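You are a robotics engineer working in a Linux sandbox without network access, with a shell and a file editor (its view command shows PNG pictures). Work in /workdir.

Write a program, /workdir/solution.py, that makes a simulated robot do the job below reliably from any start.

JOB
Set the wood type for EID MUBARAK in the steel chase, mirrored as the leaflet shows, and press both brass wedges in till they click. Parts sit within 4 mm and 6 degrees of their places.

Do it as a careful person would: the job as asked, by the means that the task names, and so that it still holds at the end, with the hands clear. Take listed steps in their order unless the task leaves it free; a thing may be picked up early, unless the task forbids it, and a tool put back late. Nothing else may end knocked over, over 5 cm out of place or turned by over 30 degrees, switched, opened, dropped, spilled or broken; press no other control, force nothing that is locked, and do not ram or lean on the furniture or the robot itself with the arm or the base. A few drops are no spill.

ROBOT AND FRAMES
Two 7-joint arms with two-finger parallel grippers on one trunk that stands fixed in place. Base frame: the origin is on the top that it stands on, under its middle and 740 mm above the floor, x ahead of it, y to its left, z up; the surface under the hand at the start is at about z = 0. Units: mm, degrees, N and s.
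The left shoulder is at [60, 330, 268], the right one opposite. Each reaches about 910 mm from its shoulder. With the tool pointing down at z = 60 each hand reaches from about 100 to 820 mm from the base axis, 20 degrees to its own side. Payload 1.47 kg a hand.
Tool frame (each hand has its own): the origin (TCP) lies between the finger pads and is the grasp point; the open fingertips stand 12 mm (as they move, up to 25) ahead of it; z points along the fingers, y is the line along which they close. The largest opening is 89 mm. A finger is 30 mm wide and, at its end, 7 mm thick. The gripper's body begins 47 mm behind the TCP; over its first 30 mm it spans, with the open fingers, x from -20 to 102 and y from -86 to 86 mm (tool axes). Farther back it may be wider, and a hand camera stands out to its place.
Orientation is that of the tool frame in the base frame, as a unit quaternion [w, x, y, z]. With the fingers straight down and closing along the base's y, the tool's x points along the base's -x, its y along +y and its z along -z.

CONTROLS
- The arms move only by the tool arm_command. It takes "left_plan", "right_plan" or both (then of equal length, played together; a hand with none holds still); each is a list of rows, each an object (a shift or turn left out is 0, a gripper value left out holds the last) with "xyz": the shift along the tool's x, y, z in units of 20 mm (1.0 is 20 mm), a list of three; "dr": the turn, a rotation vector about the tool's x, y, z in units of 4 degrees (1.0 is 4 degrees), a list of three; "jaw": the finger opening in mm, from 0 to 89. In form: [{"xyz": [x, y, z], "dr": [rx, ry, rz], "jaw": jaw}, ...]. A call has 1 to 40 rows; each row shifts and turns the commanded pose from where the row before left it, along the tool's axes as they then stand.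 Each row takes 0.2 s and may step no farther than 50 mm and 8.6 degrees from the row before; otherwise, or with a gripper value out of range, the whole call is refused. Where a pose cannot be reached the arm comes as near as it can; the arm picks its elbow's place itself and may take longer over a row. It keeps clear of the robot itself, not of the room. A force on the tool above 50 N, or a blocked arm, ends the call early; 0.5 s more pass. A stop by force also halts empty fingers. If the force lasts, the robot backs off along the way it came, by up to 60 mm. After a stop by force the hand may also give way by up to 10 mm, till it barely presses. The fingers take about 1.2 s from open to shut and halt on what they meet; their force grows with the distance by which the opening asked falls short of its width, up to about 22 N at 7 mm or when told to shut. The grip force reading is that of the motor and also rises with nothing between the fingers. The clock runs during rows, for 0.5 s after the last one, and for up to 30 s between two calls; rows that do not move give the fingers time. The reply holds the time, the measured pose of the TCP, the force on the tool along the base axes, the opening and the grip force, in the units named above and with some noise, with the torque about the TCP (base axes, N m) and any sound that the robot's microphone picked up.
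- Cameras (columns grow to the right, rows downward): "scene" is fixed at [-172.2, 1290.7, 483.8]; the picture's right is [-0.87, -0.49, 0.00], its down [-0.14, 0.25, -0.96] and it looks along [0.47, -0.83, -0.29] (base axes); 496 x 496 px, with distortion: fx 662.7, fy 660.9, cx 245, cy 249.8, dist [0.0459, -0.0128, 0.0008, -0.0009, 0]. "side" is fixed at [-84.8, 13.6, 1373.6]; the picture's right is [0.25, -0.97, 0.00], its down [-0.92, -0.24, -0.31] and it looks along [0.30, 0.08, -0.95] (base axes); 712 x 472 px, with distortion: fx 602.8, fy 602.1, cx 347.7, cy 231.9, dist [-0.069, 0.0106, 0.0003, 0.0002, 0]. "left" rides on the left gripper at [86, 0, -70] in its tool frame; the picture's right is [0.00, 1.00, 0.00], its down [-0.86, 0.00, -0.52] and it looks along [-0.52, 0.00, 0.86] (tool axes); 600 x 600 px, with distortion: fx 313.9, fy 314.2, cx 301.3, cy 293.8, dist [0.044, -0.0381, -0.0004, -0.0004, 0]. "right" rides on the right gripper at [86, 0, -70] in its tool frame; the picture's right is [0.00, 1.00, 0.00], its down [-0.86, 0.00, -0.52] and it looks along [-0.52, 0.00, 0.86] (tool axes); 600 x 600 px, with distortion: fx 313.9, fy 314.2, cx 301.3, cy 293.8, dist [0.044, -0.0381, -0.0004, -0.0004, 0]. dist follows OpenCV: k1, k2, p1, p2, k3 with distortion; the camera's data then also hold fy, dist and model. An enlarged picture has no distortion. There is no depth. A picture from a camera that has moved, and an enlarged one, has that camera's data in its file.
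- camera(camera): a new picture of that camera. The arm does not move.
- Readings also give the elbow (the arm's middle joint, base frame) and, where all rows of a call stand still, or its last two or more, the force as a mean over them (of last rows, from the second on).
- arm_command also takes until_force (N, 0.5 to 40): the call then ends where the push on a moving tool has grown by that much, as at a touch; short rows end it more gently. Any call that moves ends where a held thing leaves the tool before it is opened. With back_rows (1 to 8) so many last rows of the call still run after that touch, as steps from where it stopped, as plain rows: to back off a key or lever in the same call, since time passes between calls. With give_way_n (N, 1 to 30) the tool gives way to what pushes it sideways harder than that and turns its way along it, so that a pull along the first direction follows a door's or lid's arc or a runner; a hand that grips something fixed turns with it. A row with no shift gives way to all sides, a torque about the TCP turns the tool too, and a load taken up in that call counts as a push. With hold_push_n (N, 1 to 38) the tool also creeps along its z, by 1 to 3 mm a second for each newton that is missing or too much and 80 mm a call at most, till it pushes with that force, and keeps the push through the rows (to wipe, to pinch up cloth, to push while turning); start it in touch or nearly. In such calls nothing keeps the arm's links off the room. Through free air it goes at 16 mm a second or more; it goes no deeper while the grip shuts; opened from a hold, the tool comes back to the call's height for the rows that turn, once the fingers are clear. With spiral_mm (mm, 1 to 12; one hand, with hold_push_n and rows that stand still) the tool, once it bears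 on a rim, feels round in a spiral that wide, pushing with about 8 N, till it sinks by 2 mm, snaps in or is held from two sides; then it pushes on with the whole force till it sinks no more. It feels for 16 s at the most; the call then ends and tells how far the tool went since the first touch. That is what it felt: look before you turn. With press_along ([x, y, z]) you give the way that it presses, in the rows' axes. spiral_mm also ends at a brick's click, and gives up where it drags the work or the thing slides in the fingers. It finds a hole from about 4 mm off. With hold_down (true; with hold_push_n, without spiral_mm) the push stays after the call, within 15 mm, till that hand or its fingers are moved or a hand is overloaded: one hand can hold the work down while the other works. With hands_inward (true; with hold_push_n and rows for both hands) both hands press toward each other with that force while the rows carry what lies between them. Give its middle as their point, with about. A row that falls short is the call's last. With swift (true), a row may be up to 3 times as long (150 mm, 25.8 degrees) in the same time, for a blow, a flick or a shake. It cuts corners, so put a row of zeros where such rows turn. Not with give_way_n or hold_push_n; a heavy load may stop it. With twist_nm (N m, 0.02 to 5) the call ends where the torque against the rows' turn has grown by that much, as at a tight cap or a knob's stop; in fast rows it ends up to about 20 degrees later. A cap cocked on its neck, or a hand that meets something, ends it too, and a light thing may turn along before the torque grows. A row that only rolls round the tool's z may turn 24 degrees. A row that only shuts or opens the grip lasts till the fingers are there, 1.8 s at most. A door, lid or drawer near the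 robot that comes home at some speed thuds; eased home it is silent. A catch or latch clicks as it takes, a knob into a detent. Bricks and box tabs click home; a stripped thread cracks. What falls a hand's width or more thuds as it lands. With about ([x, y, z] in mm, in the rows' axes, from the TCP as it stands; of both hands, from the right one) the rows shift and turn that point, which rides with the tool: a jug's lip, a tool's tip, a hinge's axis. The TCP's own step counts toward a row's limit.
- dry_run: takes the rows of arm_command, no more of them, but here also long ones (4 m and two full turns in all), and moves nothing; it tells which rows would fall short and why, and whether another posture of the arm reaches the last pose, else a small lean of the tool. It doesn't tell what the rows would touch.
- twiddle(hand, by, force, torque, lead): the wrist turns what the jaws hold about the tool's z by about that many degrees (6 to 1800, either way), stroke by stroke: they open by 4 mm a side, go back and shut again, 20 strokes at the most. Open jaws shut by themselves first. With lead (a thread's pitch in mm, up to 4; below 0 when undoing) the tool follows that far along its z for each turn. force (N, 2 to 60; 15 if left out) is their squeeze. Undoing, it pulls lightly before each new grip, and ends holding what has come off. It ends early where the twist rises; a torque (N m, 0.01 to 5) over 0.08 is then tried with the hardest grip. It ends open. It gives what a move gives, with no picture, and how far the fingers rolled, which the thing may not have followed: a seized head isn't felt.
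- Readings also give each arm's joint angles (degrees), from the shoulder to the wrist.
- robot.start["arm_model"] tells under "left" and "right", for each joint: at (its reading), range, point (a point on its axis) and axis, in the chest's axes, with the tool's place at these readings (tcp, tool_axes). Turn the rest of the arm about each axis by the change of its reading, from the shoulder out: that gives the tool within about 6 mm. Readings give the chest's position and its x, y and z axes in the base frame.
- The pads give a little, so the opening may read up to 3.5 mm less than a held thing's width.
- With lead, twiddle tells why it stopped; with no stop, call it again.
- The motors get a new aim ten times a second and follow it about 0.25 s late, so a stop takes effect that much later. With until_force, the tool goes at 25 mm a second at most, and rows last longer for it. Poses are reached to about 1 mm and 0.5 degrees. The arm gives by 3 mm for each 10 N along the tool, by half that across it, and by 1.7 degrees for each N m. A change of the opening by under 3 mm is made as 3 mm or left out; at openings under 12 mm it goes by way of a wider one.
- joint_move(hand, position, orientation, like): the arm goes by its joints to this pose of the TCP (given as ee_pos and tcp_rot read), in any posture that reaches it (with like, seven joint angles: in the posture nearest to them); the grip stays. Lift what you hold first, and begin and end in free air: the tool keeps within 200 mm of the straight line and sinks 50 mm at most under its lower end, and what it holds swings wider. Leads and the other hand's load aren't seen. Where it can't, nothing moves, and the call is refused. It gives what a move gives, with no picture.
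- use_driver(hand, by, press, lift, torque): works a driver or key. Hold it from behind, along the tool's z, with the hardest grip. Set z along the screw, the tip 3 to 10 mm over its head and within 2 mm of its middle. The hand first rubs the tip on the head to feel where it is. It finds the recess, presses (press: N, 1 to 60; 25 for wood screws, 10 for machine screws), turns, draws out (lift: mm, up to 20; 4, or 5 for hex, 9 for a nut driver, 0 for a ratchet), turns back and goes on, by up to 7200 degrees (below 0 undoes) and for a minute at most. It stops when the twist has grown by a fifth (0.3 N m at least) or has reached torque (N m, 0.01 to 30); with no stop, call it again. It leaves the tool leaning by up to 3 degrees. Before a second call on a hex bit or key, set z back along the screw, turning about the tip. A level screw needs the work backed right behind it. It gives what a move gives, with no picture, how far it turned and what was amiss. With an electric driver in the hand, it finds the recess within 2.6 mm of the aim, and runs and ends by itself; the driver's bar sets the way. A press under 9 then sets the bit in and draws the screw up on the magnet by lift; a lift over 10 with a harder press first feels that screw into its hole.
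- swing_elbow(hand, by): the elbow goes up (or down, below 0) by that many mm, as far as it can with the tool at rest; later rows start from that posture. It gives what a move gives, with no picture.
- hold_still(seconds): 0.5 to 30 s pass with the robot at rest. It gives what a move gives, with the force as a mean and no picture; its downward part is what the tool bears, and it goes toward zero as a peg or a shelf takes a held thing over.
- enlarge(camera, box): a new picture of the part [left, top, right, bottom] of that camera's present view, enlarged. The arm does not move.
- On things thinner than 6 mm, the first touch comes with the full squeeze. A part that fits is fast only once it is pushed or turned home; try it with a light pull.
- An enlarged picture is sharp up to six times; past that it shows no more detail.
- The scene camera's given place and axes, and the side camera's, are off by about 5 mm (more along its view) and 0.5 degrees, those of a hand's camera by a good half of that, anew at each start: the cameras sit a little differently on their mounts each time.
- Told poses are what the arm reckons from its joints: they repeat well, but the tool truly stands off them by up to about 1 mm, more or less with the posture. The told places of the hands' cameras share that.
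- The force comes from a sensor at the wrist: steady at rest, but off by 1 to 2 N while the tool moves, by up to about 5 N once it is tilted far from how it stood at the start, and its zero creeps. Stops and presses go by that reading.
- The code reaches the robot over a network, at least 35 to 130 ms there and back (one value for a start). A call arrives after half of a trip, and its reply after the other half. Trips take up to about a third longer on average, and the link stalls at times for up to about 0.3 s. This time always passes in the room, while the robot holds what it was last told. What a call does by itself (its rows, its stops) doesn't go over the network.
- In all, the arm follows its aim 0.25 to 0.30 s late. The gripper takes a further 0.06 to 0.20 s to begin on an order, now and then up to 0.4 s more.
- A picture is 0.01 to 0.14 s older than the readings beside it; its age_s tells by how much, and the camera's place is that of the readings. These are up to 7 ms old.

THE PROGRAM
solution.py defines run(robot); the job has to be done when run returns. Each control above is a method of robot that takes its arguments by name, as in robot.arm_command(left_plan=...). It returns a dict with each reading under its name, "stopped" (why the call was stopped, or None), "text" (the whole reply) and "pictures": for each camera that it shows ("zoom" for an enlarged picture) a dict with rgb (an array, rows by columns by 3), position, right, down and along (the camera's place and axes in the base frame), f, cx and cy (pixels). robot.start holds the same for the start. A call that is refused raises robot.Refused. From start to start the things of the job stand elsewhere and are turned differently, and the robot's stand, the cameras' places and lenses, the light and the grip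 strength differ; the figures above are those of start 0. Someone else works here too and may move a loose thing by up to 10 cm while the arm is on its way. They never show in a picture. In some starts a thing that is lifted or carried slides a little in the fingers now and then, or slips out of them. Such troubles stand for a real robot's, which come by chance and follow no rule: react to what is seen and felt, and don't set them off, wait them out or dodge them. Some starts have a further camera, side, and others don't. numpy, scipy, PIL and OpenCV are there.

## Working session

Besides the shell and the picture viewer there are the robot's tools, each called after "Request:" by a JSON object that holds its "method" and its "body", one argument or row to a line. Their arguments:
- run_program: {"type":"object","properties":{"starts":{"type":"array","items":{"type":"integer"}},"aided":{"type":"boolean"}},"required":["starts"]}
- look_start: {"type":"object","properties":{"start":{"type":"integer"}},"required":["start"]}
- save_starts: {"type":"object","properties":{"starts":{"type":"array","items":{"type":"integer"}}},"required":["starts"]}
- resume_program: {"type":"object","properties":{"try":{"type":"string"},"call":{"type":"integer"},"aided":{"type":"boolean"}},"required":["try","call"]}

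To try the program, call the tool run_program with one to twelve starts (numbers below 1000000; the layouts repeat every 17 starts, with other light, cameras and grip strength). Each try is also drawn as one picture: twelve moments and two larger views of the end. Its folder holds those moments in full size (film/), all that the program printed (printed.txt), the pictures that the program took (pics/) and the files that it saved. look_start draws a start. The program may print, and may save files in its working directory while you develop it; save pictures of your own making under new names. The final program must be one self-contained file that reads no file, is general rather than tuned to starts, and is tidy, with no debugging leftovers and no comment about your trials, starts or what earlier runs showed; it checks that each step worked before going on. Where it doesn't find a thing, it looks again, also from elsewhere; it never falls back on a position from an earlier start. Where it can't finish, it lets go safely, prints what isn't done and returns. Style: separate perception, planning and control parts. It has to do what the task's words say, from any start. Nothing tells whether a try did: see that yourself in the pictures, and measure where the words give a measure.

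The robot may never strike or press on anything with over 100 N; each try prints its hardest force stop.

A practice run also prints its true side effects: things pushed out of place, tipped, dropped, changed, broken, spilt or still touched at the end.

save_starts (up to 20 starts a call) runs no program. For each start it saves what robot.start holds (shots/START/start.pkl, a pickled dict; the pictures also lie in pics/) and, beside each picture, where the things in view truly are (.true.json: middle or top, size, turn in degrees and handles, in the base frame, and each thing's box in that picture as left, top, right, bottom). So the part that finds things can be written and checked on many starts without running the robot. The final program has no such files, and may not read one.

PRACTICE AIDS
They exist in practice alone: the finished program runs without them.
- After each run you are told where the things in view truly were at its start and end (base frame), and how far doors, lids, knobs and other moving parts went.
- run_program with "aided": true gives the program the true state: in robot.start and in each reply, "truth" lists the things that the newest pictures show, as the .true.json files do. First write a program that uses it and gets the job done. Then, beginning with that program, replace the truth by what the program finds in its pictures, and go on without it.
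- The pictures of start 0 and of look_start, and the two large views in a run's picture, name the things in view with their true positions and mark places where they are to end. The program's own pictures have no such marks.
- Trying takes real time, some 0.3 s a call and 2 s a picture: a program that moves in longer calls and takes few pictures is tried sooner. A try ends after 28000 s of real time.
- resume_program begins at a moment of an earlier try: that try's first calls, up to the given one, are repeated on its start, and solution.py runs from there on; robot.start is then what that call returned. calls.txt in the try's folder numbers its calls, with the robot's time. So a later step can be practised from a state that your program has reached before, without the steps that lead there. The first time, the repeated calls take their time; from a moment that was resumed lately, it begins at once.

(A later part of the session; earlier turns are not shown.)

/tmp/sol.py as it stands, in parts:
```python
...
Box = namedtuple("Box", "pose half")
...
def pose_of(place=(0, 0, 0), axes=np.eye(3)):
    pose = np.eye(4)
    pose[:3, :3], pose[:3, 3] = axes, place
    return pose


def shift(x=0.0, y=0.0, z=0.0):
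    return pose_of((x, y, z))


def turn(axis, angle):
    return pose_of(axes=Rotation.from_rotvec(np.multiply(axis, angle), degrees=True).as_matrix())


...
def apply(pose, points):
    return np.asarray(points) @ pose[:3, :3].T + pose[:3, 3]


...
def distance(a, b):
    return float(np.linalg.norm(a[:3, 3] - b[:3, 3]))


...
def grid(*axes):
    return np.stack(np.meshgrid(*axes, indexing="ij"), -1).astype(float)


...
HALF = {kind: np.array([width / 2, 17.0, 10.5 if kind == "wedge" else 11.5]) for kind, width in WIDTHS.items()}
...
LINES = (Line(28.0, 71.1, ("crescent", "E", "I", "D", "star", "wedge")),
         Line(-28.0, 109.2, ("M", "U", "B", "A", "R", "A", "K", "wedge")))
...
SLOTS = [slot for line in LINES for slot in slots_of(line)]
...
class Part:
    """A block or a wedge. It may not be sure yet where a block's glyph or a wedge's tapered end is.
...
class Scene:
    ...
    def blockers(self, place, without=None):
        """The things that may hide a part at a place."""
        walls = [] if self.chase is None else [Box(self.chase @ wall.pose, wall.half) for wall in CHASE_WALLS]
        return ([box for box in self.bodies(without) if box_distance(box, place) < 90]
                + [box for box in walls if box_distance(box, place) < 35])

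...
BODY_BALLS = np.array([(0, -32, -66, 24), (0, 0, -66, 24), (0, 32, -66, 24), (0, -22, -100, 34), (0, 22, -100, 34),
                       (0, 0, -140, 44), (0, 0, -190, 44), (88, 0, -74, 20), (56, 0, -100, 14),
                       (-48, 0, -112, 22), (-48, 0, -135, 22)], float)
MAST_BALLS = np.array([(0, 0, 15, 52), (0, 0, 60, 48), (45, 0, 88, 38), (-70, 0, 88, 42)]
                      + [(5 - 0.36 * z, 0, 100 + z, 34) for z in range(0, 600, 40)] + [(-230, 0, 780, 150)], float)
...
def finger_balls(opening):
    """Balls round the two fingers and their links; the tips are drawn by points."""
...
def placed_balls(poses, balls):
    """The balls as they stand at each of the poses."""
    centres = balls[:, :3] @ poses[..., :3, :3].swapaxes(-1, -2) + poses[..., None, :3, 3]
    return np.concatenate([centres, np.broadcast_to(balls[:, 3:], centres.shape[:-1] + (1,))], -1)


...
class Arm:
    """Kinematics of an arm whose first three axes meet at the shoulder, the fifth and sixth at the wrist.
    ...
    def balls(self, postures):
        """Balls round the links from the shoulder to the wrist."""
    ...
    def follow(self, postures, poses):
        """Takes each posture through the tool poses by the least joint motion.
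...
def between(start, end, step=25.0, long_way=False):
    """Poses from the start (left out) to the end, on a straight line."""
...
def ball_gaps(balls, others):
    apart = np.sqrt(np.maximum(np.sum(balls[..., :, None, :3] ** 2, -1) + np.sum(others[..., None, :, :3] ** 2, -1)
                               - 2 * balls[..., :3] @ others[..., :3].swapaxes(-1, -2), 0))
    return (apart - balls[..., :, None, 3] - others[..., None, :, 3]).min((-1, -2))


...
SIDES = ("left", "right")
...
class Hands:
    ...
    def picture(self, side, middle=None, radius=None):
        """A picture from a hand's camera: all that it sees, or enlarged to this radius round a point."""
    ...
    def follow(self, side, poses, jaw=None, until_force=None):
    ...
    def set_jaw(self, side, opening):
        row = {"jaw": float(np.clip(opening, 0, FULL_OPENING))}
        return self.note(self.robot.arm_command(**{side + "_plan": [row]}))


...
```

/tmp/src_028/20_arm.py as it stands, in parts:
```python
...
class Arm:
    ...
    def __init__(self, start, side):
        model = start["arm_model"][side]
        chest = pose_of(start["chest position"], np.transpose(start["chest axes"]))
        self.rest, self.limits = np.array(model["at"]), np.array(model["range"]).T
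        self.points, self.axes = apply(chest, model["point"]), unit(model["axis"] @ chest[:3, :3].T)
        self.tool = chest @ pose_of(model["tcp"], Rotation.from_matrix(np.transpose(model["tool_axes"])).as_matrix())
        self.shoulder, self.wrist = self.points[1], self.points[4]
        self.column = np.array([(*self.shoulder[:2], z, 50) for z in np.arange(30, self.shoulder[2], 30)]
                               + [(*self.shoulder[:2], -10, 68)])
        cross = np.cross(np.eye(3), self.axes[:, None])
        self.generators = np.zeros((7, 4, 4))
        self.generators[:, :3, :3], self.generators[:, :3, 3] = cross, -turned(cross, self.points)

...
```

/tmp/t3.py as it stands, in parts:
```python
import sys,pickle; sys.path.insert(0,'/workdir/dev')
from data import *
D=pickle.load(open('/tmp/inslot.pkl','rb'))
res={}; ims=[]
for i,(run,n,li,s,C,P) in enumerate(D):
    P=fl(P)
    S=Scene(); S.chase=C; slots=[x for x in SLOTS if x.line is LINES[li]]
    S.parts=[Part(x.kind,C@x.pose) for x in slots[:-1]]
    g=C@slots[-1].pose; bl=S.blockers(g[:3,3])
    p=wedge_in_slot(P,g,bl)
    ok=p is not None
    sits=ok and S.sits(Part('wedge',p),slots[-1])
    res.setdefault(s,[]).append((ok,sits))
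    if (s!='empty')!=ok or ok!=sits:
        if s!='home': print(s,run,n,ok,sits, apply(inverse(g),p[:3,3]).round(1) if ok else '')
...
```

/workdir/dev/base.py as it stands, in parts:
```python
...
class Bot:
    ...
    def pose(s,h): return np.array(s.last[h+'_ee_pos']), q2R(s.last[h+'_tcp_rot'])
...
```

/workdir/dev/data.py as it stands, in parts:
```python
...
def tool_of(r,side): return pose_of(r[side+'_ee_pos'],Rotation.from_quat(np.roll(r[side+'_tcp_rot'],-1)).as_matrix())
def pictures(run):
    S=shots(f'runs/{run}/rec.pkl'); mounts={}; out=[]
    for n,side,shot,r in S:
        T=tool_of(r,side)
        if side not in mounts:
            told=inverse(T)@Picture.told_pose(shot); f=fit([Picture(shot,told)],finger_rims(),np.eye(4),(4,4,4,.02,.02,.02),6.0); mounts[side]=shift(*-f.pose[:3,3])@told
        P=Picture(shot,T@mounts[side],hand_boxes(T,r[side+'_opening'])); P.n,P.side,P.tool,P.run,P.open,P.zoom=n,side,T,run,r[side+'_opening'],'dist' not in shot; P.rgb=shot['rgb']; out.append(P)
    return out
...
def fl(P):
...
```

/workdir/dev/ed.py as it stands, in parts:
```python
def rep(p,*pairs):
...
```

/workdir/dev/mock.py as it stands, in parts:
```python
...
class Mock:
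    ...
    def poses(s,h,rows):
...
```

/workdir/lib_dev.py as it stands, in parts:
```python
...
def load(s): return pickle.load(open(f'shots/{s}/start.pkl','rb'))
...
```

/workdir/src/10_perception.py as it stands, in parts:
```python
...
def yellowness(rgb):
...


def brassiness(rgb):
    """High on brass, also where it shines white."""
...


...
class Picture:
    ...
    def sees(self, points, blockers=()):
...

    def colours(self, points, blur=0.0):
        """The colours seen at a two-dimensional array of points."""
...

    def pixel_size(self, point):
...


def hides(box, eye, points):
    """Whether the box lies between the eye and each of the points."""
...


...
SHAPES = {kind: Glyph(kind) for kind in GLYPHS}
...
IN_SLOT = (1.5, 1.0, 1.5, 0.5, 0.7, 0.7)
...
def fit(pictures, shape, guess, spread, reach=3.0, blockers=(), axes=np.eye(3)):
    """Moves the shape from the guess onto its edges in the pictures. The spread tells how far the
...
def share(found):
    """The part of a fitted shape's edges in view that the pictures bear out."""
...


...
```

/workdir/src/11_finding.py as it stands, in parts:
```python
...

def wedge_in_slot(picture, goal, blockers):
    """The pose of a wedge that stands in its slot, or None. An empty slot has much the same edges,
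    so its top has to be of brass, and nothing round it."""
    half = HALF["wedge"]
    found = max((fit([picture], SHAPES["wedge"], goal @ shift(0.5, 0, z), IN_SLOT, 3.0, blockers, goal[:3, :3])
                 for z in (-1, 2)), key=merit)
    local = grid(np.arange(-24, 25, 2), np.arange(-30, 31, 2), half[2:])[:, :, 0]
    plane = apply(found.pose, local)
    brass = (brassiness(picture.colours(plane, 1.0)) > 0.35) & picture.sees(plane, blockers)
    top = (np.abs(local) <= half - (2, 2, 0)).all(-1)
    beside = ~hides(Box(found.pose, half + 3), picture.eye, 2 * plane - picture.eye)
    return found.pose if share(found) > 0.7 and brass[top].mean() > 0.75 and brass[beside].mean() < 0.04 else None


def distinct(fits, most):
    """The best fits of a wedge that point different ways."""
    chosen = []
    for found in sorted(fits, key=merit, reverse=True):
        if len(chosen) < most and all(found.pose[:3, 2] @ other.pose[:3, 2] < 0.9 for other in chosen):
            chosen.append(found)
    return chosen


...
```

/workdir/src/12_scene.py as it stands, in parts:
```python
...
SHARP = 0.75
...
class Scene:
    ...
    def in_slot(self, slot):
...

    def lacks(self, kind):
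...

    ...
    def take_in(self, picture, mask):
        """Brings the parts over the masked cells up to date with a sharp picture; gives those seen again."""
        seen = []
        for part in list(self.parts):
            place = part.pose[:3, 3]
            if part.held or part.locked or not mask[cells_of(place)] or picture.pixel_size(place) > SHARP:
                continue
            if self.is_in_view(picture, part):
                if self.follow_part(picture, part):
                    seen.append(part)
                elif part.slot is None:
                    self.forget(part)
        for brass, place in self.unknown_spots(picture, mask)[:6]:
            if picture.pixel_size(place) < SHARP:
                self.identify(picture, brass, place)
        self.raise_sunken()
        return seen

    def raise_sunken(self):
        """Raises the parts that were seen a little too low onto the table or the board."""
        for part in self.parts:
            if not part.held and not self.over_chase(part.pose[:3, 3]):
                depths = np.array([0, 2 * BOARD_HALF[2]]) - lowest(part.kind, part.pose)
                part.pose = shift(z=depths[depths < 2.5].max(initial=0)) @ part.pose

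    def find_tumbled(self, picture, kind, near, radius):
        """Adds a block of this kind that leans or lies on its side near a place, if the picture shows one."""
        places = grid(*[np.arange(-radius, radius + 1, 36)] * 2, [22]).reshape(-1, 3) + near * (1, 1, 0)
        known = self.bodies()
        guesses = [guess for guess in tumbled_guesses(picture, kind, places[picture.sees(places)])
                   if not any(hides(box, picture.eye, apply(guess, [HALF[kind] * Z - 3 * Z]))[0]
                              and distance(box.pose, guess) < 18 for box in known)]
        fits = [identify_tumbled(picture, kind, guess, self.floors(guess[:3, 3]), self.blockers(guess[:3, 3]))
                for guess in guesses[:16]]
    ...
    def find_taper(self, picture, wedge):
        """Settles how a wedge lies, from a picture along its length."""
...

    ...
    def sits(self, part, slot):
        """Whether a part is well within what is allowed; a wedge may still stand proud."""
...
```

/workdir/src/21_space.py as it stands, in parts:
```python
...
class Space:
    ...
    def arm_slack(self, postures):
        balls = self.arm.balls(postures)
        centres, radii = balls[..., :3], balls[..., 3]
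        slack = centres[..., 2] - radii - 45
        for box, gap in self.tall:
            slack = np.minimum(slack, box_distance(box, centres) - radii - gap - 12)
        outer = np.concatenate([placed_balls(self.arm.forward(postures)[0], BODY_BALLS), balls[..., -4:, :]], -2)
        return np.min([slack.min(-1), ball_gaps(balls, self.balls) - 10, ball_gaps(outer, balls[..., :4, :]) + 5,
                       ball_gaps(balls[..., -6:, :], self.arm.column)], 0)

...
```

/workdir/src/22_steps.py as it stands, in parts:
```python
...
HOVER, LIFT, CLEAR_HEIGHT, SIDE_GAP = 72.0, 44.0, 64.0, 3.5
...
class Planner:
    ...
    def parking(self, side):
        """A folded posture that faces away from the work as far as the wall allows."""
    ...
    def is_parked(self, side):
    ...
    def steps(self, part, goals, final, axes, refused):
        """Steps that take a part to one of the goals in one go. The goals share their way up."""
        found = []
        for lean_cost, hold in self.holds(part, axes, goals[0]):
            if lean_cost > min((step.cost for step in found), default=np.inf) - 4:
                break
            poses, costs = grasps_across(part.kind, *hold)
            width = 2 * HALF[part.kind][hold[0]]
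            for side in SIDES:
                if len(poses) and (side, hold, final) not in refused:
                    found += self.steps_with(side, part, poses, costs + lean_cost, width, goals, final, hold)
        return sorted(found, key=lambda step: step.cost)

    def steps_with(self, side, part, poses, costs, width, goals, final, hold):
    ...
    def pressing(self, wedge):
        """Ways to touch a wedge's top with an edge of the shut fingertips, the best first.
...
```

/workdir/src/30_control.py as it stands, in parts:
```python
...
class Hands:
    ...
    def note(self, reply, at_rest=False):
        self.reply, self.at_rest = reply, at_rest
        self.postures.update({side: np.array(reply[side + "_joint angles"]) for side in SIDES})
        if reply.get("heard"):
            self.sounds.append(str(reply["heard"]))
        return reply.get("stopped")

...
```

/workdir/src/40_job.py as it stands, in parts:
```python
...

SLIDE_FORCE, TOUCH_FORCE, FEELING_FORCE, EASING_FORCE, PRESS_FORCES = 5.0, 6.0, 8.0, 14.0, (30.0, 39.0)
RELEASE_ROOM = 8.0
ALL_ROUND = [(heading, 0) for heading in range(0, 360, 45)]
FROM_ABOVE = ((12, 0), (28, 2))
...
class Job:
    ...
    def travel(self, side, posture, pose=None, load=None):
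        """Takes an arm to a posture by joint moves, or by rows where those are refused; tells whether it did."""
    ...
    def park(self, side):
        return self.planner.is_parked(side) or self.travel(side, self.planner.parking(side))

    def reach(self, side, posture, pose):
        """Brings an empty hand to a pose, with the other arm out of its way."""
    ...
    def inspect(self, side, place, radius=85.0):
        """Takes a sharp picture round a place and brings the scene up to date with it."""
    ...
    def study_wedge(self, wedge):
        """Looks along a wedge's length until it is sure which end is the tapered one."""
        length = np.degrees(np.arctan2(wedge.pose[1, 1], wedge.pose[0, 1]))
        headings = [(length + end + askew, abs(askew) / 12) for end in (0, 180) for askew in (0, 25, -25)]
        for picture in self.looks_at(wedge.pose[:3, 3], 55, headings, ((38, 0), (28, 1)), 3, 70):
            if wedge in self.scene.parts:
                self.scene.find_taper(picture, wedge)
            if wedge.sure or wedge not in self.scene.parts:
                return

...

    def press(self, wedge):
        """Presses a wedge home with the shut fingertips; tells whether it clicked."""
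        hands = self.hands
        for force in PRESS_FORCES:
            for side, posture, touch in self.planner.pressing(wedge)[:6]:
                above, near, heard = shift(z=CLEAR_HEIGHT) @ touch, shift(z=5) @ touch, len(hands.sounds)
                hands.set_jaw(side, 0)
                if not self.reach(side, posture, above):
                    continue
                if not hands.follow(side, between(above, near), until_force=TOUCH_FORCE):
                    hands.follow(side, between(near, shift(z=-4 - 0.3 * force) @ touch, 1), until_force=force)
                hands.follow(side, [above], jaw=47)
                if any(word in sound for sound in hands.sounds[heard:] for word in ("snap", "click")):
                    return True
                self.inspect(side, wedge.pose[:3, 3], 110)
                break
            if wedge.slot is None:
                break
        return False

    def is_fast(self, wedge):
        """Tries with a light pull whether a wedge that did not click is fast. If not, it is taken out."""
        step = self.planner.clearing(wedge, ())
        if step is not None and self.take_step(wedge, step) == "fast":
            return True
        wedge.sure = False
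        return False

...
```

View /tmp/a.png

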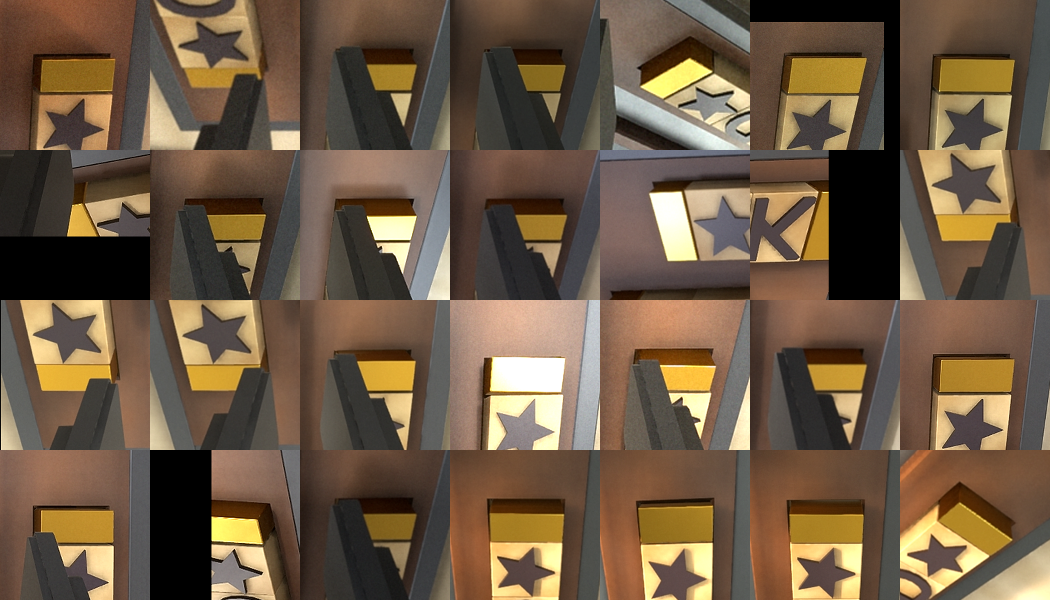

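```bash
cd /workdir && python3 - <<'E'
import sys; sys.path.insert(0,'/workdir/dev')
from ed import rep
rep('src/11_finding.py',('''    brass = (brassiness(picture.colours(plane, 1.0))''','''def distinct(fits, most):'''),'''    brass = brassiness(picture.colours(plane, 1.0)) * picture.sees(plane, blockers)
    top = np.percentile(brass[(np.abs(local) <= half - (2, 2, 0)).all(-1)], 25)
    beside = np.percentile(brass[~hides(Box(found.pose, half + 3), picture.eye, 2 * plane - picture.eye)], 96)
    return found.pose if share(found) > 0.65 and top > max(0.35, beside + 0.04) else None


''')
E
python3 /tmp/t3.py; cat > /tmp/t4.py <<'E'
import sys,pickle; sys.path.insert(0,'/workdir/dev')
from data import *
D=pickle.load(open('/tmp/inslot.pkl','rb'))
# negatives: pretend that the slot is turned / shifted against a wedge that is really there
for name,off in (('turned 90',turn(Z,90)),('turned 30',turn(Z,30)),('shift 8 across',shift(y=8)),('shift 8 along',shift(x=-8)),('10 lower',shift(z=-10))):
    r=[]
    for run,n,li,s,C,P in D:
        if s!='proud': continue
        g=C@[x for x in SLOTS if x.line is LINES[li]][-1].pose@off
        r.append(wedge_in_slot(fl(P),g,[]) is not None)
    print(name,np.mean(r).round(2))
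E
python3 /tmp/t4.py
```

```text
proud 031_start83 247 False False 
proud 031_start83 253 False False 
empty 113 [0. 0.]
proud 67 [0.97 0.97]
home 212 [0.86 0.86]
turned 90 0.0
turned 30 0.0
shift 8 across 0.18
shift 8 along 0.19
10 lower 0.13
```

```bash
cd /workdir && cat > /tmp/t5.py <<'E'
import sys,pickle; sys.path.insert(0,'/workdir/dev')
from data import *
D=pickle.load(open('/tmp/inslot.pkl','rb'))
for run,n,li,s,C,P in D:
    if run!='031_start83' or s!='proud': continue
    picture=fl(P); S=Scene(); S.chase=C; slots=[x for x in SLOTS if x.line is LINES[li]]
    S.parts=[Part(x.kind,C@x.pose) for x in slots[:-1]]
    goal=C@slots[-1].pose; blockers=S.blockers(goal[:3,3]); half=HALF['wedge']
    found = max((fit([picture], SHAPES["wedge"], goal @ shift(0.5, 0, z), IN_SLOT, 3.0, blockers, goal[:3, :3]) for z in (-1, 2)), key=merit)
    local = grid(np.arange(-24, 25, 2), np.arange(-30, 31, 2), half[2:])[:, :, 0]
    plane = apply(found.pose, local)
    brass = brassiness(picture.colours(plane, 1.0)) * picture.sees(plane, blockers)
    top = np.percentile(brass[(np.abs(local) <= half - (2, 2, 0)).all(-1)], 25)
    m=~hides(Box(found.pose, half + 3), picture.eye, 2 * plane - picture.eye)
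    y=yellowness(picture.colours(plane,1.0))
    print(n,round(share(found),2),round(top,2),np.percentile(brass[m],[50,80,90,96]).round(2),np.percentile(y[m],[50,80,90,96]).round(2))
E
python3 /tmp/t5.py
```

```text
238 0.93 0.54 [0.16 0.18 0.21 0.23] [0.16 0.18 0.21 0.23]
247 0.63 0.52 [0.17 0.21 0.23 0.24] [0.17 0.21 0.23 0.24]
250 0.88 0.51 [0.1  0.15 0.17 0.19] [0.13 0.17 0.19 0.21]
253 0.5 0.51 [0.11 0.19 0.2  0.21] [0.16 0.2  0.21 0.23]
256 0.65 0.52 [0.12 0.2  0.22 0.23] [0.17 0.21 0.23 0.24]
264 0.68 0.52 [0.11 0.22 0.24 0.26] [0.11 0.22 0.24 0.26]
267 0.73 0.5 [0.11 0.15 0.2  0.22] [0.14 0.2  0.22 0.23]
270 0.85 0.5 [0.11 0.15 0.2  0.22] [0.14 0.19 0.21 0.22]
273 0.98 0.5 [0.12 0.19 0.23 0.27] [0.12 0.19 0.23 0.27]
276 0.8 0.5 [0.09 0.16 0.22 0.24] [0.13 0.21 0.23 0.25]
279 0.85 0.51 [0.09 0.16 0.22 0.24] [0.14 0.21 0.24 0.25]
282 0.98 0.5 [0.11 0.19 0.23 0.27] [0.11 0.19 0.23 0.27]
285 0.95 0.49 [0.11 0.15 0.2  0.22] [0.14 0.2  0.22 0.23]
289 1.0 0.51 [0.1  0.15 0.17 0.2 ] [0.11 0.16 0.18 0.21]
292 0.91 0.5 [0.12 0.16 0.2  0.22] [0.14 0.2  0.22 0.23]
295 0.97 0.51 [0.12 0.19 0.24 0.28] [0.12 0.19 0.24 0.28]
```

```bash
cd /workdir && python3 - <<'E'
import sys; sys.path.insert(0,'/workdir/dev')
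from ed import rep
rep('src/11_finding.py','share(found) > 0.65 and top > max(0.35, beside + 0.04)','share(found) > 0.45 and top > max(0.35, beside + 0.1)',
 'percentile(brass[(np.abs(local) <= half - (2, 2, 0)).all(-1)], 25)','percentile(brass[(np.abs(local) <= half - (2, 2, 0)).all(-1)], 15)',
 '2 * plane - picture.eye)], 96)','2 * plane - picture.eye)], 98)')
E
python3 /tmp/t3.py; python3 /tmp/t4.py
```

```text
empty 113 [0. 0.]
proud 67 [1. 1.]
home 212 [0.86 0.86]
turned 90 0.0
turned 30 0.18
shift 8 across 0.04
shift 8 along 0.01
10 lower 0.58
```

```bash
cd /workdir && python3 - <<'E'
import sys; sys.path.insert(0,'/workdir/dev')
from ed import rep
rep('src/11_finding.py',('def wedge_in_slot(','    half = HALF["wedge"]\n    found'),'''def shows_set_wedge(picture, goal, blockers):
    """Whether a wedge stands in its slot at the goal. An empty slot has much the same edges,
    so its top has to be of brass, and nothing round it."""
''','    return found.pose if share(found) > 0.45 and top > max(0.35, beside + 0.1) else None','    return share(found) > 0.45 and top > max(0.35, beside + 0.1)')
rep('src/12_scene.py','''        self.raise_sunken()
        return seen
''','''        self.raise_sunken()
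        for last, slot in zip(SLOTS, SLOTS[1:]):
            if slot.kind == "wedge" and self.in_slot(last):
                self.find_set_wedge(picture, slot)
        return seen

    def find_set_wedge(self, picture, slot):
        """Puts a wedge that was lost or misjudged into its slot, if a picture shows it there."""
        goal = self.chase @ slot.pose
        wedge = next((part for part in self.parts if part.kind == "wedge" and distance(part.pose, goal) < 20), None)
        is_open = not self.sits(wedge, slot) if wedge else self.lacks("wedge")
        if is_open and picture.pixel_size(goal[:3, 3]) < SHARP:
            if shows_set_wedge(picture, goal, self.blockers(goal[:3, 3], wedge)):
                if wedge is None:
                    wedge = Part("wedge", goal)
                    self.parts.append(wedge)
                wedge.pose, wedge.sure = goal @ shift(0.5, 0, 2.5), True
''')
rep('src/40_job.py','''            if wedge in self.scene.parts:
                self.scene.find_taper(picture, wedge)''','''            if wedge in self.scene.parts and not wedge.sure:
                self.scene.find_taper(picture, wedge)''',
('''    def press(self, wedge):''','''    def is_fast(self, wedge):'''),'''    def press(self, wedge):
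        """Presses a wedge home with the shut fingertips, harder if need be; tells whether it clicked."""
        hands = self.hands
        for force in PRESS_FORCES:
            for side, posture, touch in self.planner.pressing(wedge)[:6]:
                above, near, heard = shift(z=CLEAR_HEIGHT) @ touch, shift(z=5) @ touch, len(hands.sounds)
                hands.set_jaw(side, 0)
                if not self.reach(side, posture, above):
                    continue
                if not hands.follow(side, between(above, near), until_force=TOUCH_FORCE):
                    pressed = shift(z=-4 - force / LEAST_STIFFNESS) @ touch
                    hands.follow(side, between(near, pressed, 1), until_force=force)
                hands.follow(side, [above], jaw=47)
                if any(word in sound for sound in hands.sounds[heard:] for word in ("snap", "click")):
                    return True
                self.inspect(side, wedge.pose[:3, 3], 110)
                break
            if wedge.slot is None:
                break
        return False

''',
'''EASING_FORCE, PRESS_FORCES = 5.0, 6.0, 8.0, 14.0, (30.0, 39.0)
RELEASE_ROOM = 8.0
''','''EASING_FORCE, PRESS_FORCES = 5.0, 6.0, 8.0, 14.0, (27.0, 38.0)
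LEAST_STIFFNESS, RELEASE_ROOM = 1.6, 8.0
''',
'''        return self.planner.is_parked(side) or self.travel(side, self.planner.parking(side))
''','''        """Folds an arm away; where there is no way to its usual place of rest, it gets another."""
        planner = self.planner
        if not planner.is_parked(side) and not self.travel(side, planner.parking(side)):
            del planner.rests[side]
            self.travel(side, planner.parking(side))
''')
rep('src/22_steps.py','''                    found += self.steps_with(side, part, poses, costs + lean_cost, width, goals, final, hold)''','''                    setbacks = 2 * sum(key[0] == side for key in refused)
                    found += self.steps_with(side, part, poses, costs + lean_cost + setbacks, width, goals, final, hold)''')
E
grep -n "self.park(" src/*.py; awk 'length>120' src/*.py; sed -i 's/wedge_in_slot(P,g,bl)/(g if shows_set_wedge(P,g,bl) else None)/' /tmp/t3.py; python3 /tmp/t3.py; source dev/f.sh; f runs/031_start78/log.txt 318 340 200; f runs/031_start88/log.txt 222 232 200;  f runs/031_start83/log.txt 130 138 200
```

```text
src/40_job.py:63:        self.park(SIDES[1 - SIDES.index(side)])
empty 113 [0. 0.]
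proud 67 [1. 1.]
home 212 [0.86 0.86]
 318 462.7 . arm left n=3 [324.5, 50.3, 106.9] o=42.1 F [-0.1, 0.5, 0.7] q [61, -5, -15, 144, -2, 40, -39] 
 320 463.9 < misfit R(325.7 21.8 16.5 -87.8 0.2) slot:R => [[0.4, 0.1, 0.6] 0.40]  
 320 463.9 < misfit I(382.6 -8.5 16.5 -88.2 0.1) slot:I => [[0.1, 0.0, 0.4] 0.34]  
 320 463.9 < misfit star(381.3 40.6 15.9 -88.2 0.3) slot:star => [[0.6, 0.4, 0.0] 0.08]  
 320 463.9 < misfit D(381.7 10.9 16.4 -88.3 0.5) slot:D => [[0.5, -0.3, 0.4] 0.24]  
 320 463.9 < misfit A(326.0 -6.0 16.9 -88.2 0.0) slot:A => [[0.4, -0.5, 0.8] 0.35]  
 320 463.9 < take_step A(324.2 49.8 16.1 -87.9 0.1) S(1, 0, 1) (326.0 50.4 15.3 -88.2 0.1)   
 320 463.9 < misfit A(324.2 49.8 16.1 -87.9 0.1) slot:A => [[0.3, -0.4, 0.3] 0.32]  
 320 463.9 < fill slot:A   
 320 463.9 > fill slot:K
 320 463.9 < misfit K(157.5 250.2 11.5 56.6 0.0) slot:K => [[-175.9, -160.5, -3.3] 144.74]  
 320 463.9 > take_step K(157.5 250.2 11.5 56.6 0.0) S(1, 330, 0) (323.7 79.7 15.6 -88.1 0.3)
 321 466.8 . joi left n=0 [437.0, 229.6, 159.8] o=42.1 F [0.1, 0.1, 0.9] q [26, -10, -11, 140, -2, 50, -39] 
 322 469.7 . joi left n=0 [119.6, 674.9, 325.7] o=42.1 F [0.1, 0.3, 0.8] q [-78, -25, -2, 125, -1, 80, -39] 
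 322 469.7 < travel left [-80.0, -25.0, 0.0, 125.0, 0.0, 80.0, -39.3] => True  
 323 472.8 . joi right n=0 [547.3, -388.3, 235.8] o=47.2 F [0.2, 0.6, -0.3] q [-4, -5, 5, 127, -30, 48, -69] 
 324 475.8 . joi right n=0 [134.6, 214.9, 102.8] o=47.2 F [0.1, 0.7, 0.0] q [71, 16, 11, 128, -60, 17, -101] 
 324 475.8 < travel right [72.9, 15.3, 8.8, 128.1, -58.6, 16.6, -101.8] (134.2 214.7 103.0 -123.4 150.0) => True  
 327 477.0 . dry right hand would fall short: row 3 (row 3: the arm would meet the robot's body; short by 10.0 mm and 0.0 degrees; another posture of the arm reaches the last pose)
 327 477.0 < pick K(157.0 249.6 11.6 56.2 0.0) S(1, 330, 0) (323.7 79.7 15.6 -88.1 0.3) => unreachable  
 327 477.0 < take_step K(157.0 249.6 11.6 56.2 0.0) S(1, 330, 0) (323.7 79.7 15.6 -88.1 0.3) => unreachable  
 327 477.0 < misfit K(157.0 249.6 11.6 56.2 0.0) slot:K => [[-175.3, -161.1, -3.2] 144.28]  
 327 477.0 > take_step K(157.0 249.6 11.6 56.2 0.0) S(1, 330, 1) (323.7 79.7 15.6 -88.1 0.3)
 328 480.3 . joi right n=0 [522.9, -93.1, 240.6] o=47.2 F [0.4, 0.9, 0.0] q [79, -13, -60, 142, -58, 1, -37] 
 329 483.2 . joi right n=0 [133.8, 214.6, 102.8] o=47.2 F [0.2, 0.8, -0.1] q [100, 16, -19, 130, -46, 11, 70] 
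 329 483.2 < travel right [100.5, 15.5, -19.2, 130.0, -44.6, 11.6, 69.1] (133.3 214.3 103.0 56.2 150.0) => True  
 332 484.4 . dry right hand would fall short: row 3 (row 3: the arm would meet the robot's body; short by 7.0 mm and 0.0 degrees; another posture of the arm reaches the last pose)
 332 484.4 < pick K(157.8 248.1 11.6 56.3 0.0) S(1, 330, 1) (323.7 79.7 15.6 -88.1 0.3) => unreachable  
 332 484.4 < take_step K(157.8 248.1 11.6 56.3 0.0) S(1, 330, 1) (323.7 79.7 15.6 -88.1 0.3) => unreachable  
 332 484.4 < misfit K(157.8 248.1 11.6 56.3 0.0) slot:K => [[-173.8, -160.3, -3.2] 144.41]  
 332 484.4 > take_step K(157.8 248.1 11.6 56.3 0.0) S(0, 30, 1) (192.0 64.0 11.5 56.3 0.0)
 333 488.7 . joi right n=0 [182.6, 211.9, 92.3] o=47.2 F [0.0, 0.5, -0.3] q [86, 18, -8, 125, -27, 20, 72] 
 334 490.7 . joi right n=0 [199.3, 220.8, 97.6] o=47.2 F [0.3, 0.5, 0.0] q [52, 26, 17, 110, 33, 44, 77] 
 334 490.7 < travel right [51.4, 26.5, 17.5, 110.1, 32.6, 43.5, 76.8] (198.9 220.7 97.1 -33.7 150.0) => True  
 338 493.2 . arm right n=1 jaw=41.4 [198.9, 220.8, 97.1] o=41.0 F [0.3, 0.5, -0.1] q [52, 26, 17, 110, 33, 44, 76] 
 339 496.8 . arm right n=3 [167.2, 240.9, 34.4] o=41.0 F [0.4, 0.7, -0.3] q [56, 35, 18, 109, 34, 35, 76] 
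 340 498.0 . arm right n=1 jaw=18.4 [167.3, 240.9, 34.5] o=28.4 F [0.2, 0.8, 0.3] q [56, 35, 18, 109, 34, 35, 76] 
 223 313.3 < take_step M(305.2 -90.8 16.1 -88.0 0.8) S(1, 345, 1) (305.5 -92.7 16.6 -88.1 0.4)   
 223 313.3 < misfit M(305.2 -90.8 16.1 -88.0 0.8) slot:M => [[1.0, 0.1, 0.4] 0.50]  
 223 313.3 < fill slot:M   
 223 313.3 > fill slot:U
 223 313.3 < misfit U(135.7 266.3 11.5 57.6 0.0) slot:U => [[-329.8, -157.7, -6.8] 145.71]  
 223 313.3 > take_step U(135.7 266.3 11.5 57.6 0.0) S(0, 30, 0) (176.0 112.0 11.5 102.6 0.0)
 224 332.2 . joi left n=0 [463.2, 147.7, 232.9] o=42.0 F [-0.6, 0.7, 0.0] q [18, -10, 4, 129, 9, 55, -46] 
 225 335.0 . joi left n=0 [120.7, 674.4, 326.5] o=42.0 F [-0.2, 0.8, -0.2] q [-77, -25, -2, 125, -1, 80, -45] 
 225 335.0 < travel left [-80.0, -25.0, 0.0, 125.0, 0.0, 80.0, -45.9] => True  
 226 337.1 . joi right n=0 [542.2, -325.0, 208.2] o=88.7 F [0.5, 0.4, -0.1] q [-24, 4, 22, 117, 8, 60, -115] 
 227 339.2 . joi right n=0 [179.2, 237.9, 95.1] o=88.7 F [-0.5, 1.1, 0.5] q [38, 32, 36, 109, 18, 40, -92] 
 227 339.2 < travel right [38.9, 32.0, 34.7, 108.6, 18.8, 39.8, -93.2] (180.3 237.9 95.1 147.6 150.0) => True  
 230 340.4 . dry right hand would fall short: row 3 (row 3: the arm would meet the robot's body; short by 12.0 mm and 0.0 degrees; no clear posture reaches the last pose from here; it does with the to
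 230 340.4 < pick U(134.2 266.1 11.5 57.3 0.0) S(0, 30, 0) (176.0 112.0 11.5 102.6 0.0) => unreachable  
 230 340.4 < take_step U(134.2 266.1 11.5 57.3 0.0) S(0, 30, 0) (176.0 112.0 11.5 102.6 0.0) => unreachable  
 230 340.4 < misfit U(134.2 266.1 11.5 57.3 0.0) slot:U => [[-329.7, -159.2, -6.8] 145.48]  
 230 340.4 > take_step U(134.2 266.1 11.5 57.3 0.0) S(0, 30, 1) (176.0 112.0 11.5 57.3 0.0)
 231 345.0 . joi right n=0 [320.3, -99.1, 356.5] o=88.7 F [0.3, -0.1, 0.4] q [41, -25, 1, 120, 0, 85, -50] 
 232 348.4 . joi right n=0 [176.0, 239.0, 97.3] o=88.7 F [-0.8, 0.8, 1.0] q [52, 28, 20, 108, 30, 42, 80] 
 232 348.4 < travel right [52.1, 28.5, 20.3, 108.0, 30.0, 42.3, 80.3] (175.8 239.4 97.1 -32.7 150.0) => True  
 131 189.6 < misfit E(371.6 236.0 16.5 1.6 0.6) slot:E => [[0.7, 0.6, 0.7] 0.13]  
 131 189.6 < misfit crescent(397.9 236.6 16.4 1.6 0.6) slot:crescent => [[0.2, 0.4, 0.7] 0.59]  
 131 189.6 < take_step I(353.7 235.4 16.0 1.8 0.1) S(1, 15, 1) (355.2 234.3 15.5 1.9 0.4)   
 131 189.6 < misfit I(353.7 235.4 16.0 1.8 0.1) slot:I => [[0.6, 0.5, 0.1] 0.64]  
 131 189.6 < fill slot:I   
 131 189.6 > fill slot:D
 131 189.6 < misfit D(137.1 224.1 11.5 123.9 0.0) slot:D => [[-196.3, -4.1, -5.3] 122.10]  
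 131 189.6 > take_step D(137.1 224.1 11.5 123.9 0.0) S(1, 345, 1) (333.3 234.2 15.9 1.8 0.6)
 132 192.3 . joi right n=0 [363.2, 91.3, 170.0] o=41.9 F [0.2, 0.1, 0.2] q [33, 19, 24, 104, -10, 66, 16] 
 133 193.9 . joi right n=0 [154.2, 198.0, 110.0] o=41.9 F [0.5, 0.3, 0.5] q [13, 37, 68, 120, -38, 40, -22] 
 133 193.9 < travel right [12.4, 38.6, 68.9, 119.7, -39.0, 40.2, -21.5] (154.7 198.0 109.6 123.9 165.0) => True  
 136 195.1 . dry right hand would fall short: row 3, 4, 5 (row 3: the arm would meet the robot's body; short by 18.0 mm and 0.0 degrees; no clear posture reaches the last pose from here; it does with 
 136 195.1 < pick D(134.4 224.4 11.6 123.8 0.0) S(1, 345, 1) (333.3 234.2 15.9 1.8 0.6) => unreachable  
 136 195.1 < take_step D(134.4 224.4 11.6 123.8 0.0) S(1, 345, 1) (333.3 234.2 15.9 1.8 0.6) => unreachable  
 136 195.1 < misfit D(134.4 224.4 11.6 123.8 0.0) slot:D => [[-199.0, -3.8, -5.3] 122.08]  
 136 195.1 > take_step D(134.4 224.4 11.6 123.8 0.0) S(1, 345, 0) (333.3 234.2 15.9 1.8 0.6)
 137 198.2 . joi right n=0 [192.5, -9.0, 356.8] o=41.9 F [0.5, 0.0, 0.2] q [66, -25, 2, 120, 0, 85, 40] 
 138 200.2 . joi right n=0 [150.2, 201.3, 111.2] o=41.9 F [0.6, -0.1, 0.2] q [120, 22, -45, 119, 42, 41, 104] 
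 138 200.2 < travel right [122.4, 23.3, -47.8, 118.7, 43.4, 42.4, 102.8] (149.8 201.5 110.7 -56.2 165.0) => True  
```

```bash
cd /workdir && cat dev/rec.py | head -30; cat > /tmp/t6.py <<'E'
import sys,glob,os,pickle,zlib,re; sys.path.insert(0,'/workdir/dev')
from data import *
out=[]
for d in sorted(glob.glob('runs/02[479]_start*')+glob.glob('runs/03[01]_start*')):
    f=open(d+'/rec.pkl','rb'); last=None
    while True:
        try: n,a,r=pickle.loads(zlib.decompress(pickle.load(f)))
        except EOFError: break
        if n=='start': start={k:v for k,v in r.items() if k!='pictures'}
        if isinstance(r,dict) and 'left_ee_pos' in r: last={k:v for k,v in r.items() if k!='pictures'}
        if n=='dry_run' and isinstance(r,dict):
            side='left' if 'left_plan' in a else 'right'; T=tool_of(last,side); poses=[]
            for row in a[side+'_plan']:
                T=T@pose_of(np.array(row['xyz'])*20,Rotation.from_rotvec(np.array(row['dr'])*4,degrees=True).as_matrix()); poses.append(T)
            out.append((d,side,start,last,np.array(poses),' '.join(str(r[k]) for k in r if 'fall short' in k)))
pickle.dump(out,open('/tmp/dry.pkl','wb')); print(len(out),sum('body' in o[-1] for o in out))
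E
time python3 /tmp/t6.py
```

```text
import pickle,zlib
def records(f):
    out=[]
    with open(f,'rb') as h:
        while True:
            try: out.append(pickle.loads(zlib.decompress(pickle.load(h))))
            except EOFError: return out
def shots(f):
    """(call number, side, shot, last readings) of a recording"""
    out=[]; n=0
    for name,k,r in records(f):
        if isinstance(r,str): continue
        if name=='start':
            last=r; out+=[(0,s,r['pictures'][s],r) for s in('left','right')]; continue
        n+=1
        if name in('camera','enlarge'):
            if k['camera'] in('left','right'): out.append((n,k['camera'],list(r['pictures'].values())[0],last))
        elif 't' in r and name!='dry_run': last=r
    return out
2215 27
real	0m26.439s
user	0m24.674s
sys	0m1.502s
```

```bash
cd /workdir && cat > /tmp/t7.py <<'E'
import sys,pickle,re; sys.path.insert(0,'/workdir/dev')
from data import *
D=pickle.load(open('/tmp/dry.pkl','rb')); A={}
rows=[]
for d,side,start,last,poses,txt in D:
    if d not in A: A[d]={s:Arm(start,s) for s in SIDES}
    arms=A[d]; arm=arms[side]; q=np.array(last[side+'_joint angles'])
    way,th=arm.follow(q[None],poses); way=way[0]
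    hand=placed_balls(poses,np.vstack([BODY_BALLS,finger_balls(last[side+'_opening'])])); ab=arm.balls(way)
    cols=np.vstack([arms[s].column for s in SIDES])
    g=[ball_gaps(hand,cols).min(),ball_gaps(ab[:,-6:],cols).min(),ball_gaps(hand,MAST_BALLS).min(),ball_gaps(ab,MAST_BALLS).min()]
    outer=np.concatenate([placed_balls(poses,BODY_BALLS),ab[:,-4:]],1); g.append(ball_gaps(outer,ab[:,:4]).min())
    other=SIDES[1-SIDES.index(side)]; ob=arms[other].balls(np.array(last[other+'_joint angles'])); g.append(ball_gaps(np.concatenate([hand,ab],1),ob).min())
    # horizontal distance of tool axis points from the columns' axes
    hs=[min(np.linalg.norm((apply(p,[0,0,z])-arms[s].shoulder)[:2]) for s in SIDES for p in poses) for z in (0,-60,-140,-220)]
    rows.append(('body' in txt,d[-11:],side[0],np.round(g).astype(int).tolist(),np.round(hs).astype(int).tolist(),q.round().astype(int).tolist(),re.findall(r'short by \S+',txt)[:1]))
for r in rows:
    if r[0]: print(*r[1:])
print('fine, nearest:')
for r in sorted([r for r in rows if not r[0]],key=lambda r:min(r[3][:2]))[:22]: print(*r[1:])
pickle.dump(rows,open('/tmp/dryrows.pkl','wb'))
E
python3 /tmp/t7.py
```

```text
024_start32 r [10, 115, 111, 147, 198, 22] [146, 162, 182, 203] [23, 26, 56, 122, -18, 34, -35] ['short by 7.0']
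024_start34 r [20, 101, 294, 142, 262, 17] [118, 137, 175, 221] [58, 62, 19, 58, 32, 61, -100] ['short by 16.0']
024_start36 l [6, 71, 68, 29, 226, 29] [109, 111, 138, 181] [47, 50, 69, 116, -98, 89, -82] ['short by 24.0']
024_start39 l [24, 108, 33, 138, 52, 127] [105, 133, 171, 210] [4, -78, -69, 167, -51, 109, 33] ['short by 14.0']
027_start44 r [14, 96, 73, 87, 230, 20] [129, 137, 157, 184] [74, 14, 8, 129, -59, 16, -101] ['short by 6.0']
027_start49 r [8, 113, 112, 147, 199, 22] [144, 159, 180, 201] [23, 26, 56, 122, -18, 34, -35] ['short by 15.0']
029_start56 r [12, 107, 120, 123, 40, 261] [169, 169, 168, 168] [72, -30, -34, 151, 112, -16, -4] ['short by 12.0']
029_start56 l [25, 110, 32, 137, 53, 127] [106, 134, 172, 211] [5, -79, -69, 167, -51, 109, 34] ['short by 12.0']
029_start61 r [12, 94, 76, 90, 231, 18] [128, 136, 156, 182] [72, 15, 10, 129, -60, 16, -101] ['short by 9.0']
029_start61 r [12, 94, 103, 90, 219, 13] [128, 136, 156, 182] [102, 16, -21, 130, -42, 10, 66] ['short by 7.0']
029_start62 l [17, 114, 238, 238, 11, 441] [153, 143, 156, 194] [-56, 15, 27, 155, -149, -47, -26] ['short by 4.0']
029_start62 l [19, 109, 235, 238, 11, 441] [158, 144, 153, 189] [-56, 15, 27, 155, -149, -47, -26] ['short by 4.0']
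029_start66 r [6, 111, 112, 147, 199, 22] [142, 158, 178, 199] [23, 26, 56, 122, -18, 34, -35] ['short by 18.0']
030_start70 r [3, 60, 280, 138, 40, 216] [116, 129, 162, 207] [58, 62, -102, 159, 50, 110, -26] ['short by 24.0']
030_start70 r [20, 120, 341, 158, 89, 278] [103, 147, 204, 258] [58, 62, -102, 159, 50, 110, -26] ['short by 29.0']
030_start70 r [28, 149, 330, 178, 64, 387] [132, 157, 199, 240] [26, -21, -59, 152, -129, -14, -39] ['short by 4.0']
030_start70 r [3, 126, 98, 16, 56, 160] [116, 129, 162, 207] [139, 49, -73, 143, -161, -60, -61] ['short by 17.0']
030_start73 l [25, 110, 33, 136, 53, 127] [107, 134, 172, 211] [5, -80, -70, 167, -52, 110, 34] ['short by 12.0']
031_start78 r [10, 92, 77, 89, 232, 17] [127, 135, 154, 180] [71, 16, 11, 128, -60, 17, -101] ['short by 10.0']
031_start78 r [13, 94, 102, 89, 222, 13] [129, 137, 156, 182] [100, 16, -19, 130, -45, 11, 70] ['short by 7.0']
031_start83 l [33, 84, 312, 205, -6, 323] [147, 153, 163, 175] [-84, -29, 63, 154, -163, -48, -76] ['short by 17.0']
031_start83 l [33, 84, 313, 219, -6, 342] [148, 154, 163, 175] [-80, -25, 61, 154, -168, -47, 111] ['short by 20.0']
031_start83 l [24, 54, 321, 193, -3, 339] [147, 147, 147, 147] [-73, -27, 28, 162, -162, -44, 81] ['short by 9.0']
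031_start83 l [23, 53, 319, 193, -2, 341] [146, 146, 146, 146] [-72, -27, 27, 162, -163, -44, -98] ['short by 9.0']
031_start83 l [10, 83, 330, 172, 16, 323] [140, 138, 139, 142] [-72, -27, 27, 162, -163, -44, -98] ['short by 4.0']
031_start83 r [7, 112, 120, 156, 208, 21] [142, 158, 179, 199] [13, 38, 68, 120, -38, 40, -22] ['short by 18.0']
031_start88 r [6, 140, 148, 174, 214, 10] [115, 144, 184, 224] [38, 32, 36, 109, 18, 40, -93] ['short by 12.0']
fine, nearest:
029_start60 l [13, 112, 188, 237, 34, 414] [123, 153, 193, 233] [98, -73, -73, 157, -45, 100, -129] []
030_start77 l [13, 111, 188, 237, 34, 413] [122, 152, 192, 232] [98, -72, -73, 157, -44, 99, -129] []
027_start44 r [15, 98, 98, 85, 217, 13] [129, 138, 159, 186] [106, 15, -25, 131, -42, 10, 67] []
027_start44 r [16, 99, 98, 84, 217, 12] [129, 138, 159, 186] [106, 15, -25, 132, -42, 10, 67] []
024_start39 l [18, 96, 361, 178, 61, 408] [115, 139, 175, 212] [14, -74, -70, 160, -49, 106, 36] []
030_start67 l [18, 107, 69, 53, 194, 30] [143, 157, 176, 196] [84, 9, 2, 133, -7, 23, 14] []
029_start56 l [20, 98, 362, 178, 62, 408] [116, 141, 177, 214] [15, -76, -70, 160, -49, 108, 37] []
030_start73 l [20, 99, 363, 178, 63, 408] [116, 141, 177, 214] [14, -76, -70, 160, -49, 108, 37] []
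027_start54 r [23, 135, 157, 170, 213, 5] [111, 141, 180, 220] [52, 29, 20, 108, 30, 42, 81] []
030_start71 r [23, 135, 157, 168, 212, 6] [111, 141, 180, 220] [52, 29, 20, 108, 30, 42, 81] []
031_start79 l [85, 25, 24, 87, 152, 24] [338, 287, 220, 154] [45, 20, 21, 118, -5, 73, 7] []
024_start33 r [26, 115, 257, 206, 11, 320] [159, 170, 186, 202] [-70, -30, 57, 154, -153, -52, -57] []
024_start33 r [38, 27, 297, 180, 33, 424] [233, 192, 148, 129] [25, -69, -105, 165, 149, -22, 101] []
030_start70 r [28, 106, 329, 155, 83, 265] [132, 157, 199, 247] [43, 38, -76, 128, 29, 108, -72] []
024_start38 l [29, 140, 110, 145, 204, 25] [126, 151, 187, 224] [2, 49, 74, 128, -79, 27, -151] []
027_start55 l [29, 140, 109, 138, 202, 25] [126, 151, 187, 224] [10, 35, 63, 130, -62, 14, -159] []
030_start72 l [29, 140, 111, 139, 203, 25] [126, 151, 187, 225] [10, 36, 63, 129, -63, 15, -160] []
029_start60 l [30, 128, 149, 238, 44, 288] [137, 166, 206, 245] [90, -76, -73, 164, -46, 100, -128] []
031_start89 l [30, 142, 110, 138, 202, 27] [127, 153, 189, 226] [10, 35, 62, 130, -63, 14, -160] []
024_start41 l [31, 141, 99, 68, 154, 27] [128, 153, 189, 226] [74, 14, 9, 133, 47, 7, 120] []
029_start58 l [31, 130, 98, 58, 163, 31] [128, 153, 189, 226] [95, 14, -12, 132, 60, 11, 110] []
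030_start77 l [31, 126, 149, 238, 44, 283] [137, 167, 206, 246] [90, -75, -72, 164, -46, 99, -129] []
```

```bash
cd /workdir && python3 - <<'E'
import pickle,sys
rows=pickle.load(open('/tmp/dryrows.pkl','rb'))
print(sorted(r[3][4] for r in rows if not r[0])[:20]); print(sorted(r[3][2] for r in rows if not r[0])[:12], sorted(r[3][3] for r in rows if not r[0])[:12])
sys.path.insert(0,'/workdir/dev')
from ed import rep
rep('src/20_arm.py','z, 50) for z in np.arange(30','z, 57) for z in np.arange(30','-10, 68)])','-10, 75)])')
rep('src/21_space.py','ball_gaps(outer, balls[..., :4, :]) + 5,','ball_gaps(outer, balls[..., :4, :]) - 4,')
E
python3 dev/mk.py dev/wrap.py && python3 -c "import solution" && awk 'length>120' src/*.py
```

```text
[-20, -5, -4, -2, -1, 1, 3, 3, 5, 8, 8, 9, 10, 10, 11, 11, 11, 13, 16, 16]
[6, 6, 8, 8, 8, 8, 8, 8, 9, 9, 9, 9] [10, 13, 13, 14, 15, 15, 19, 19, 20, 21, 24, 29]
```

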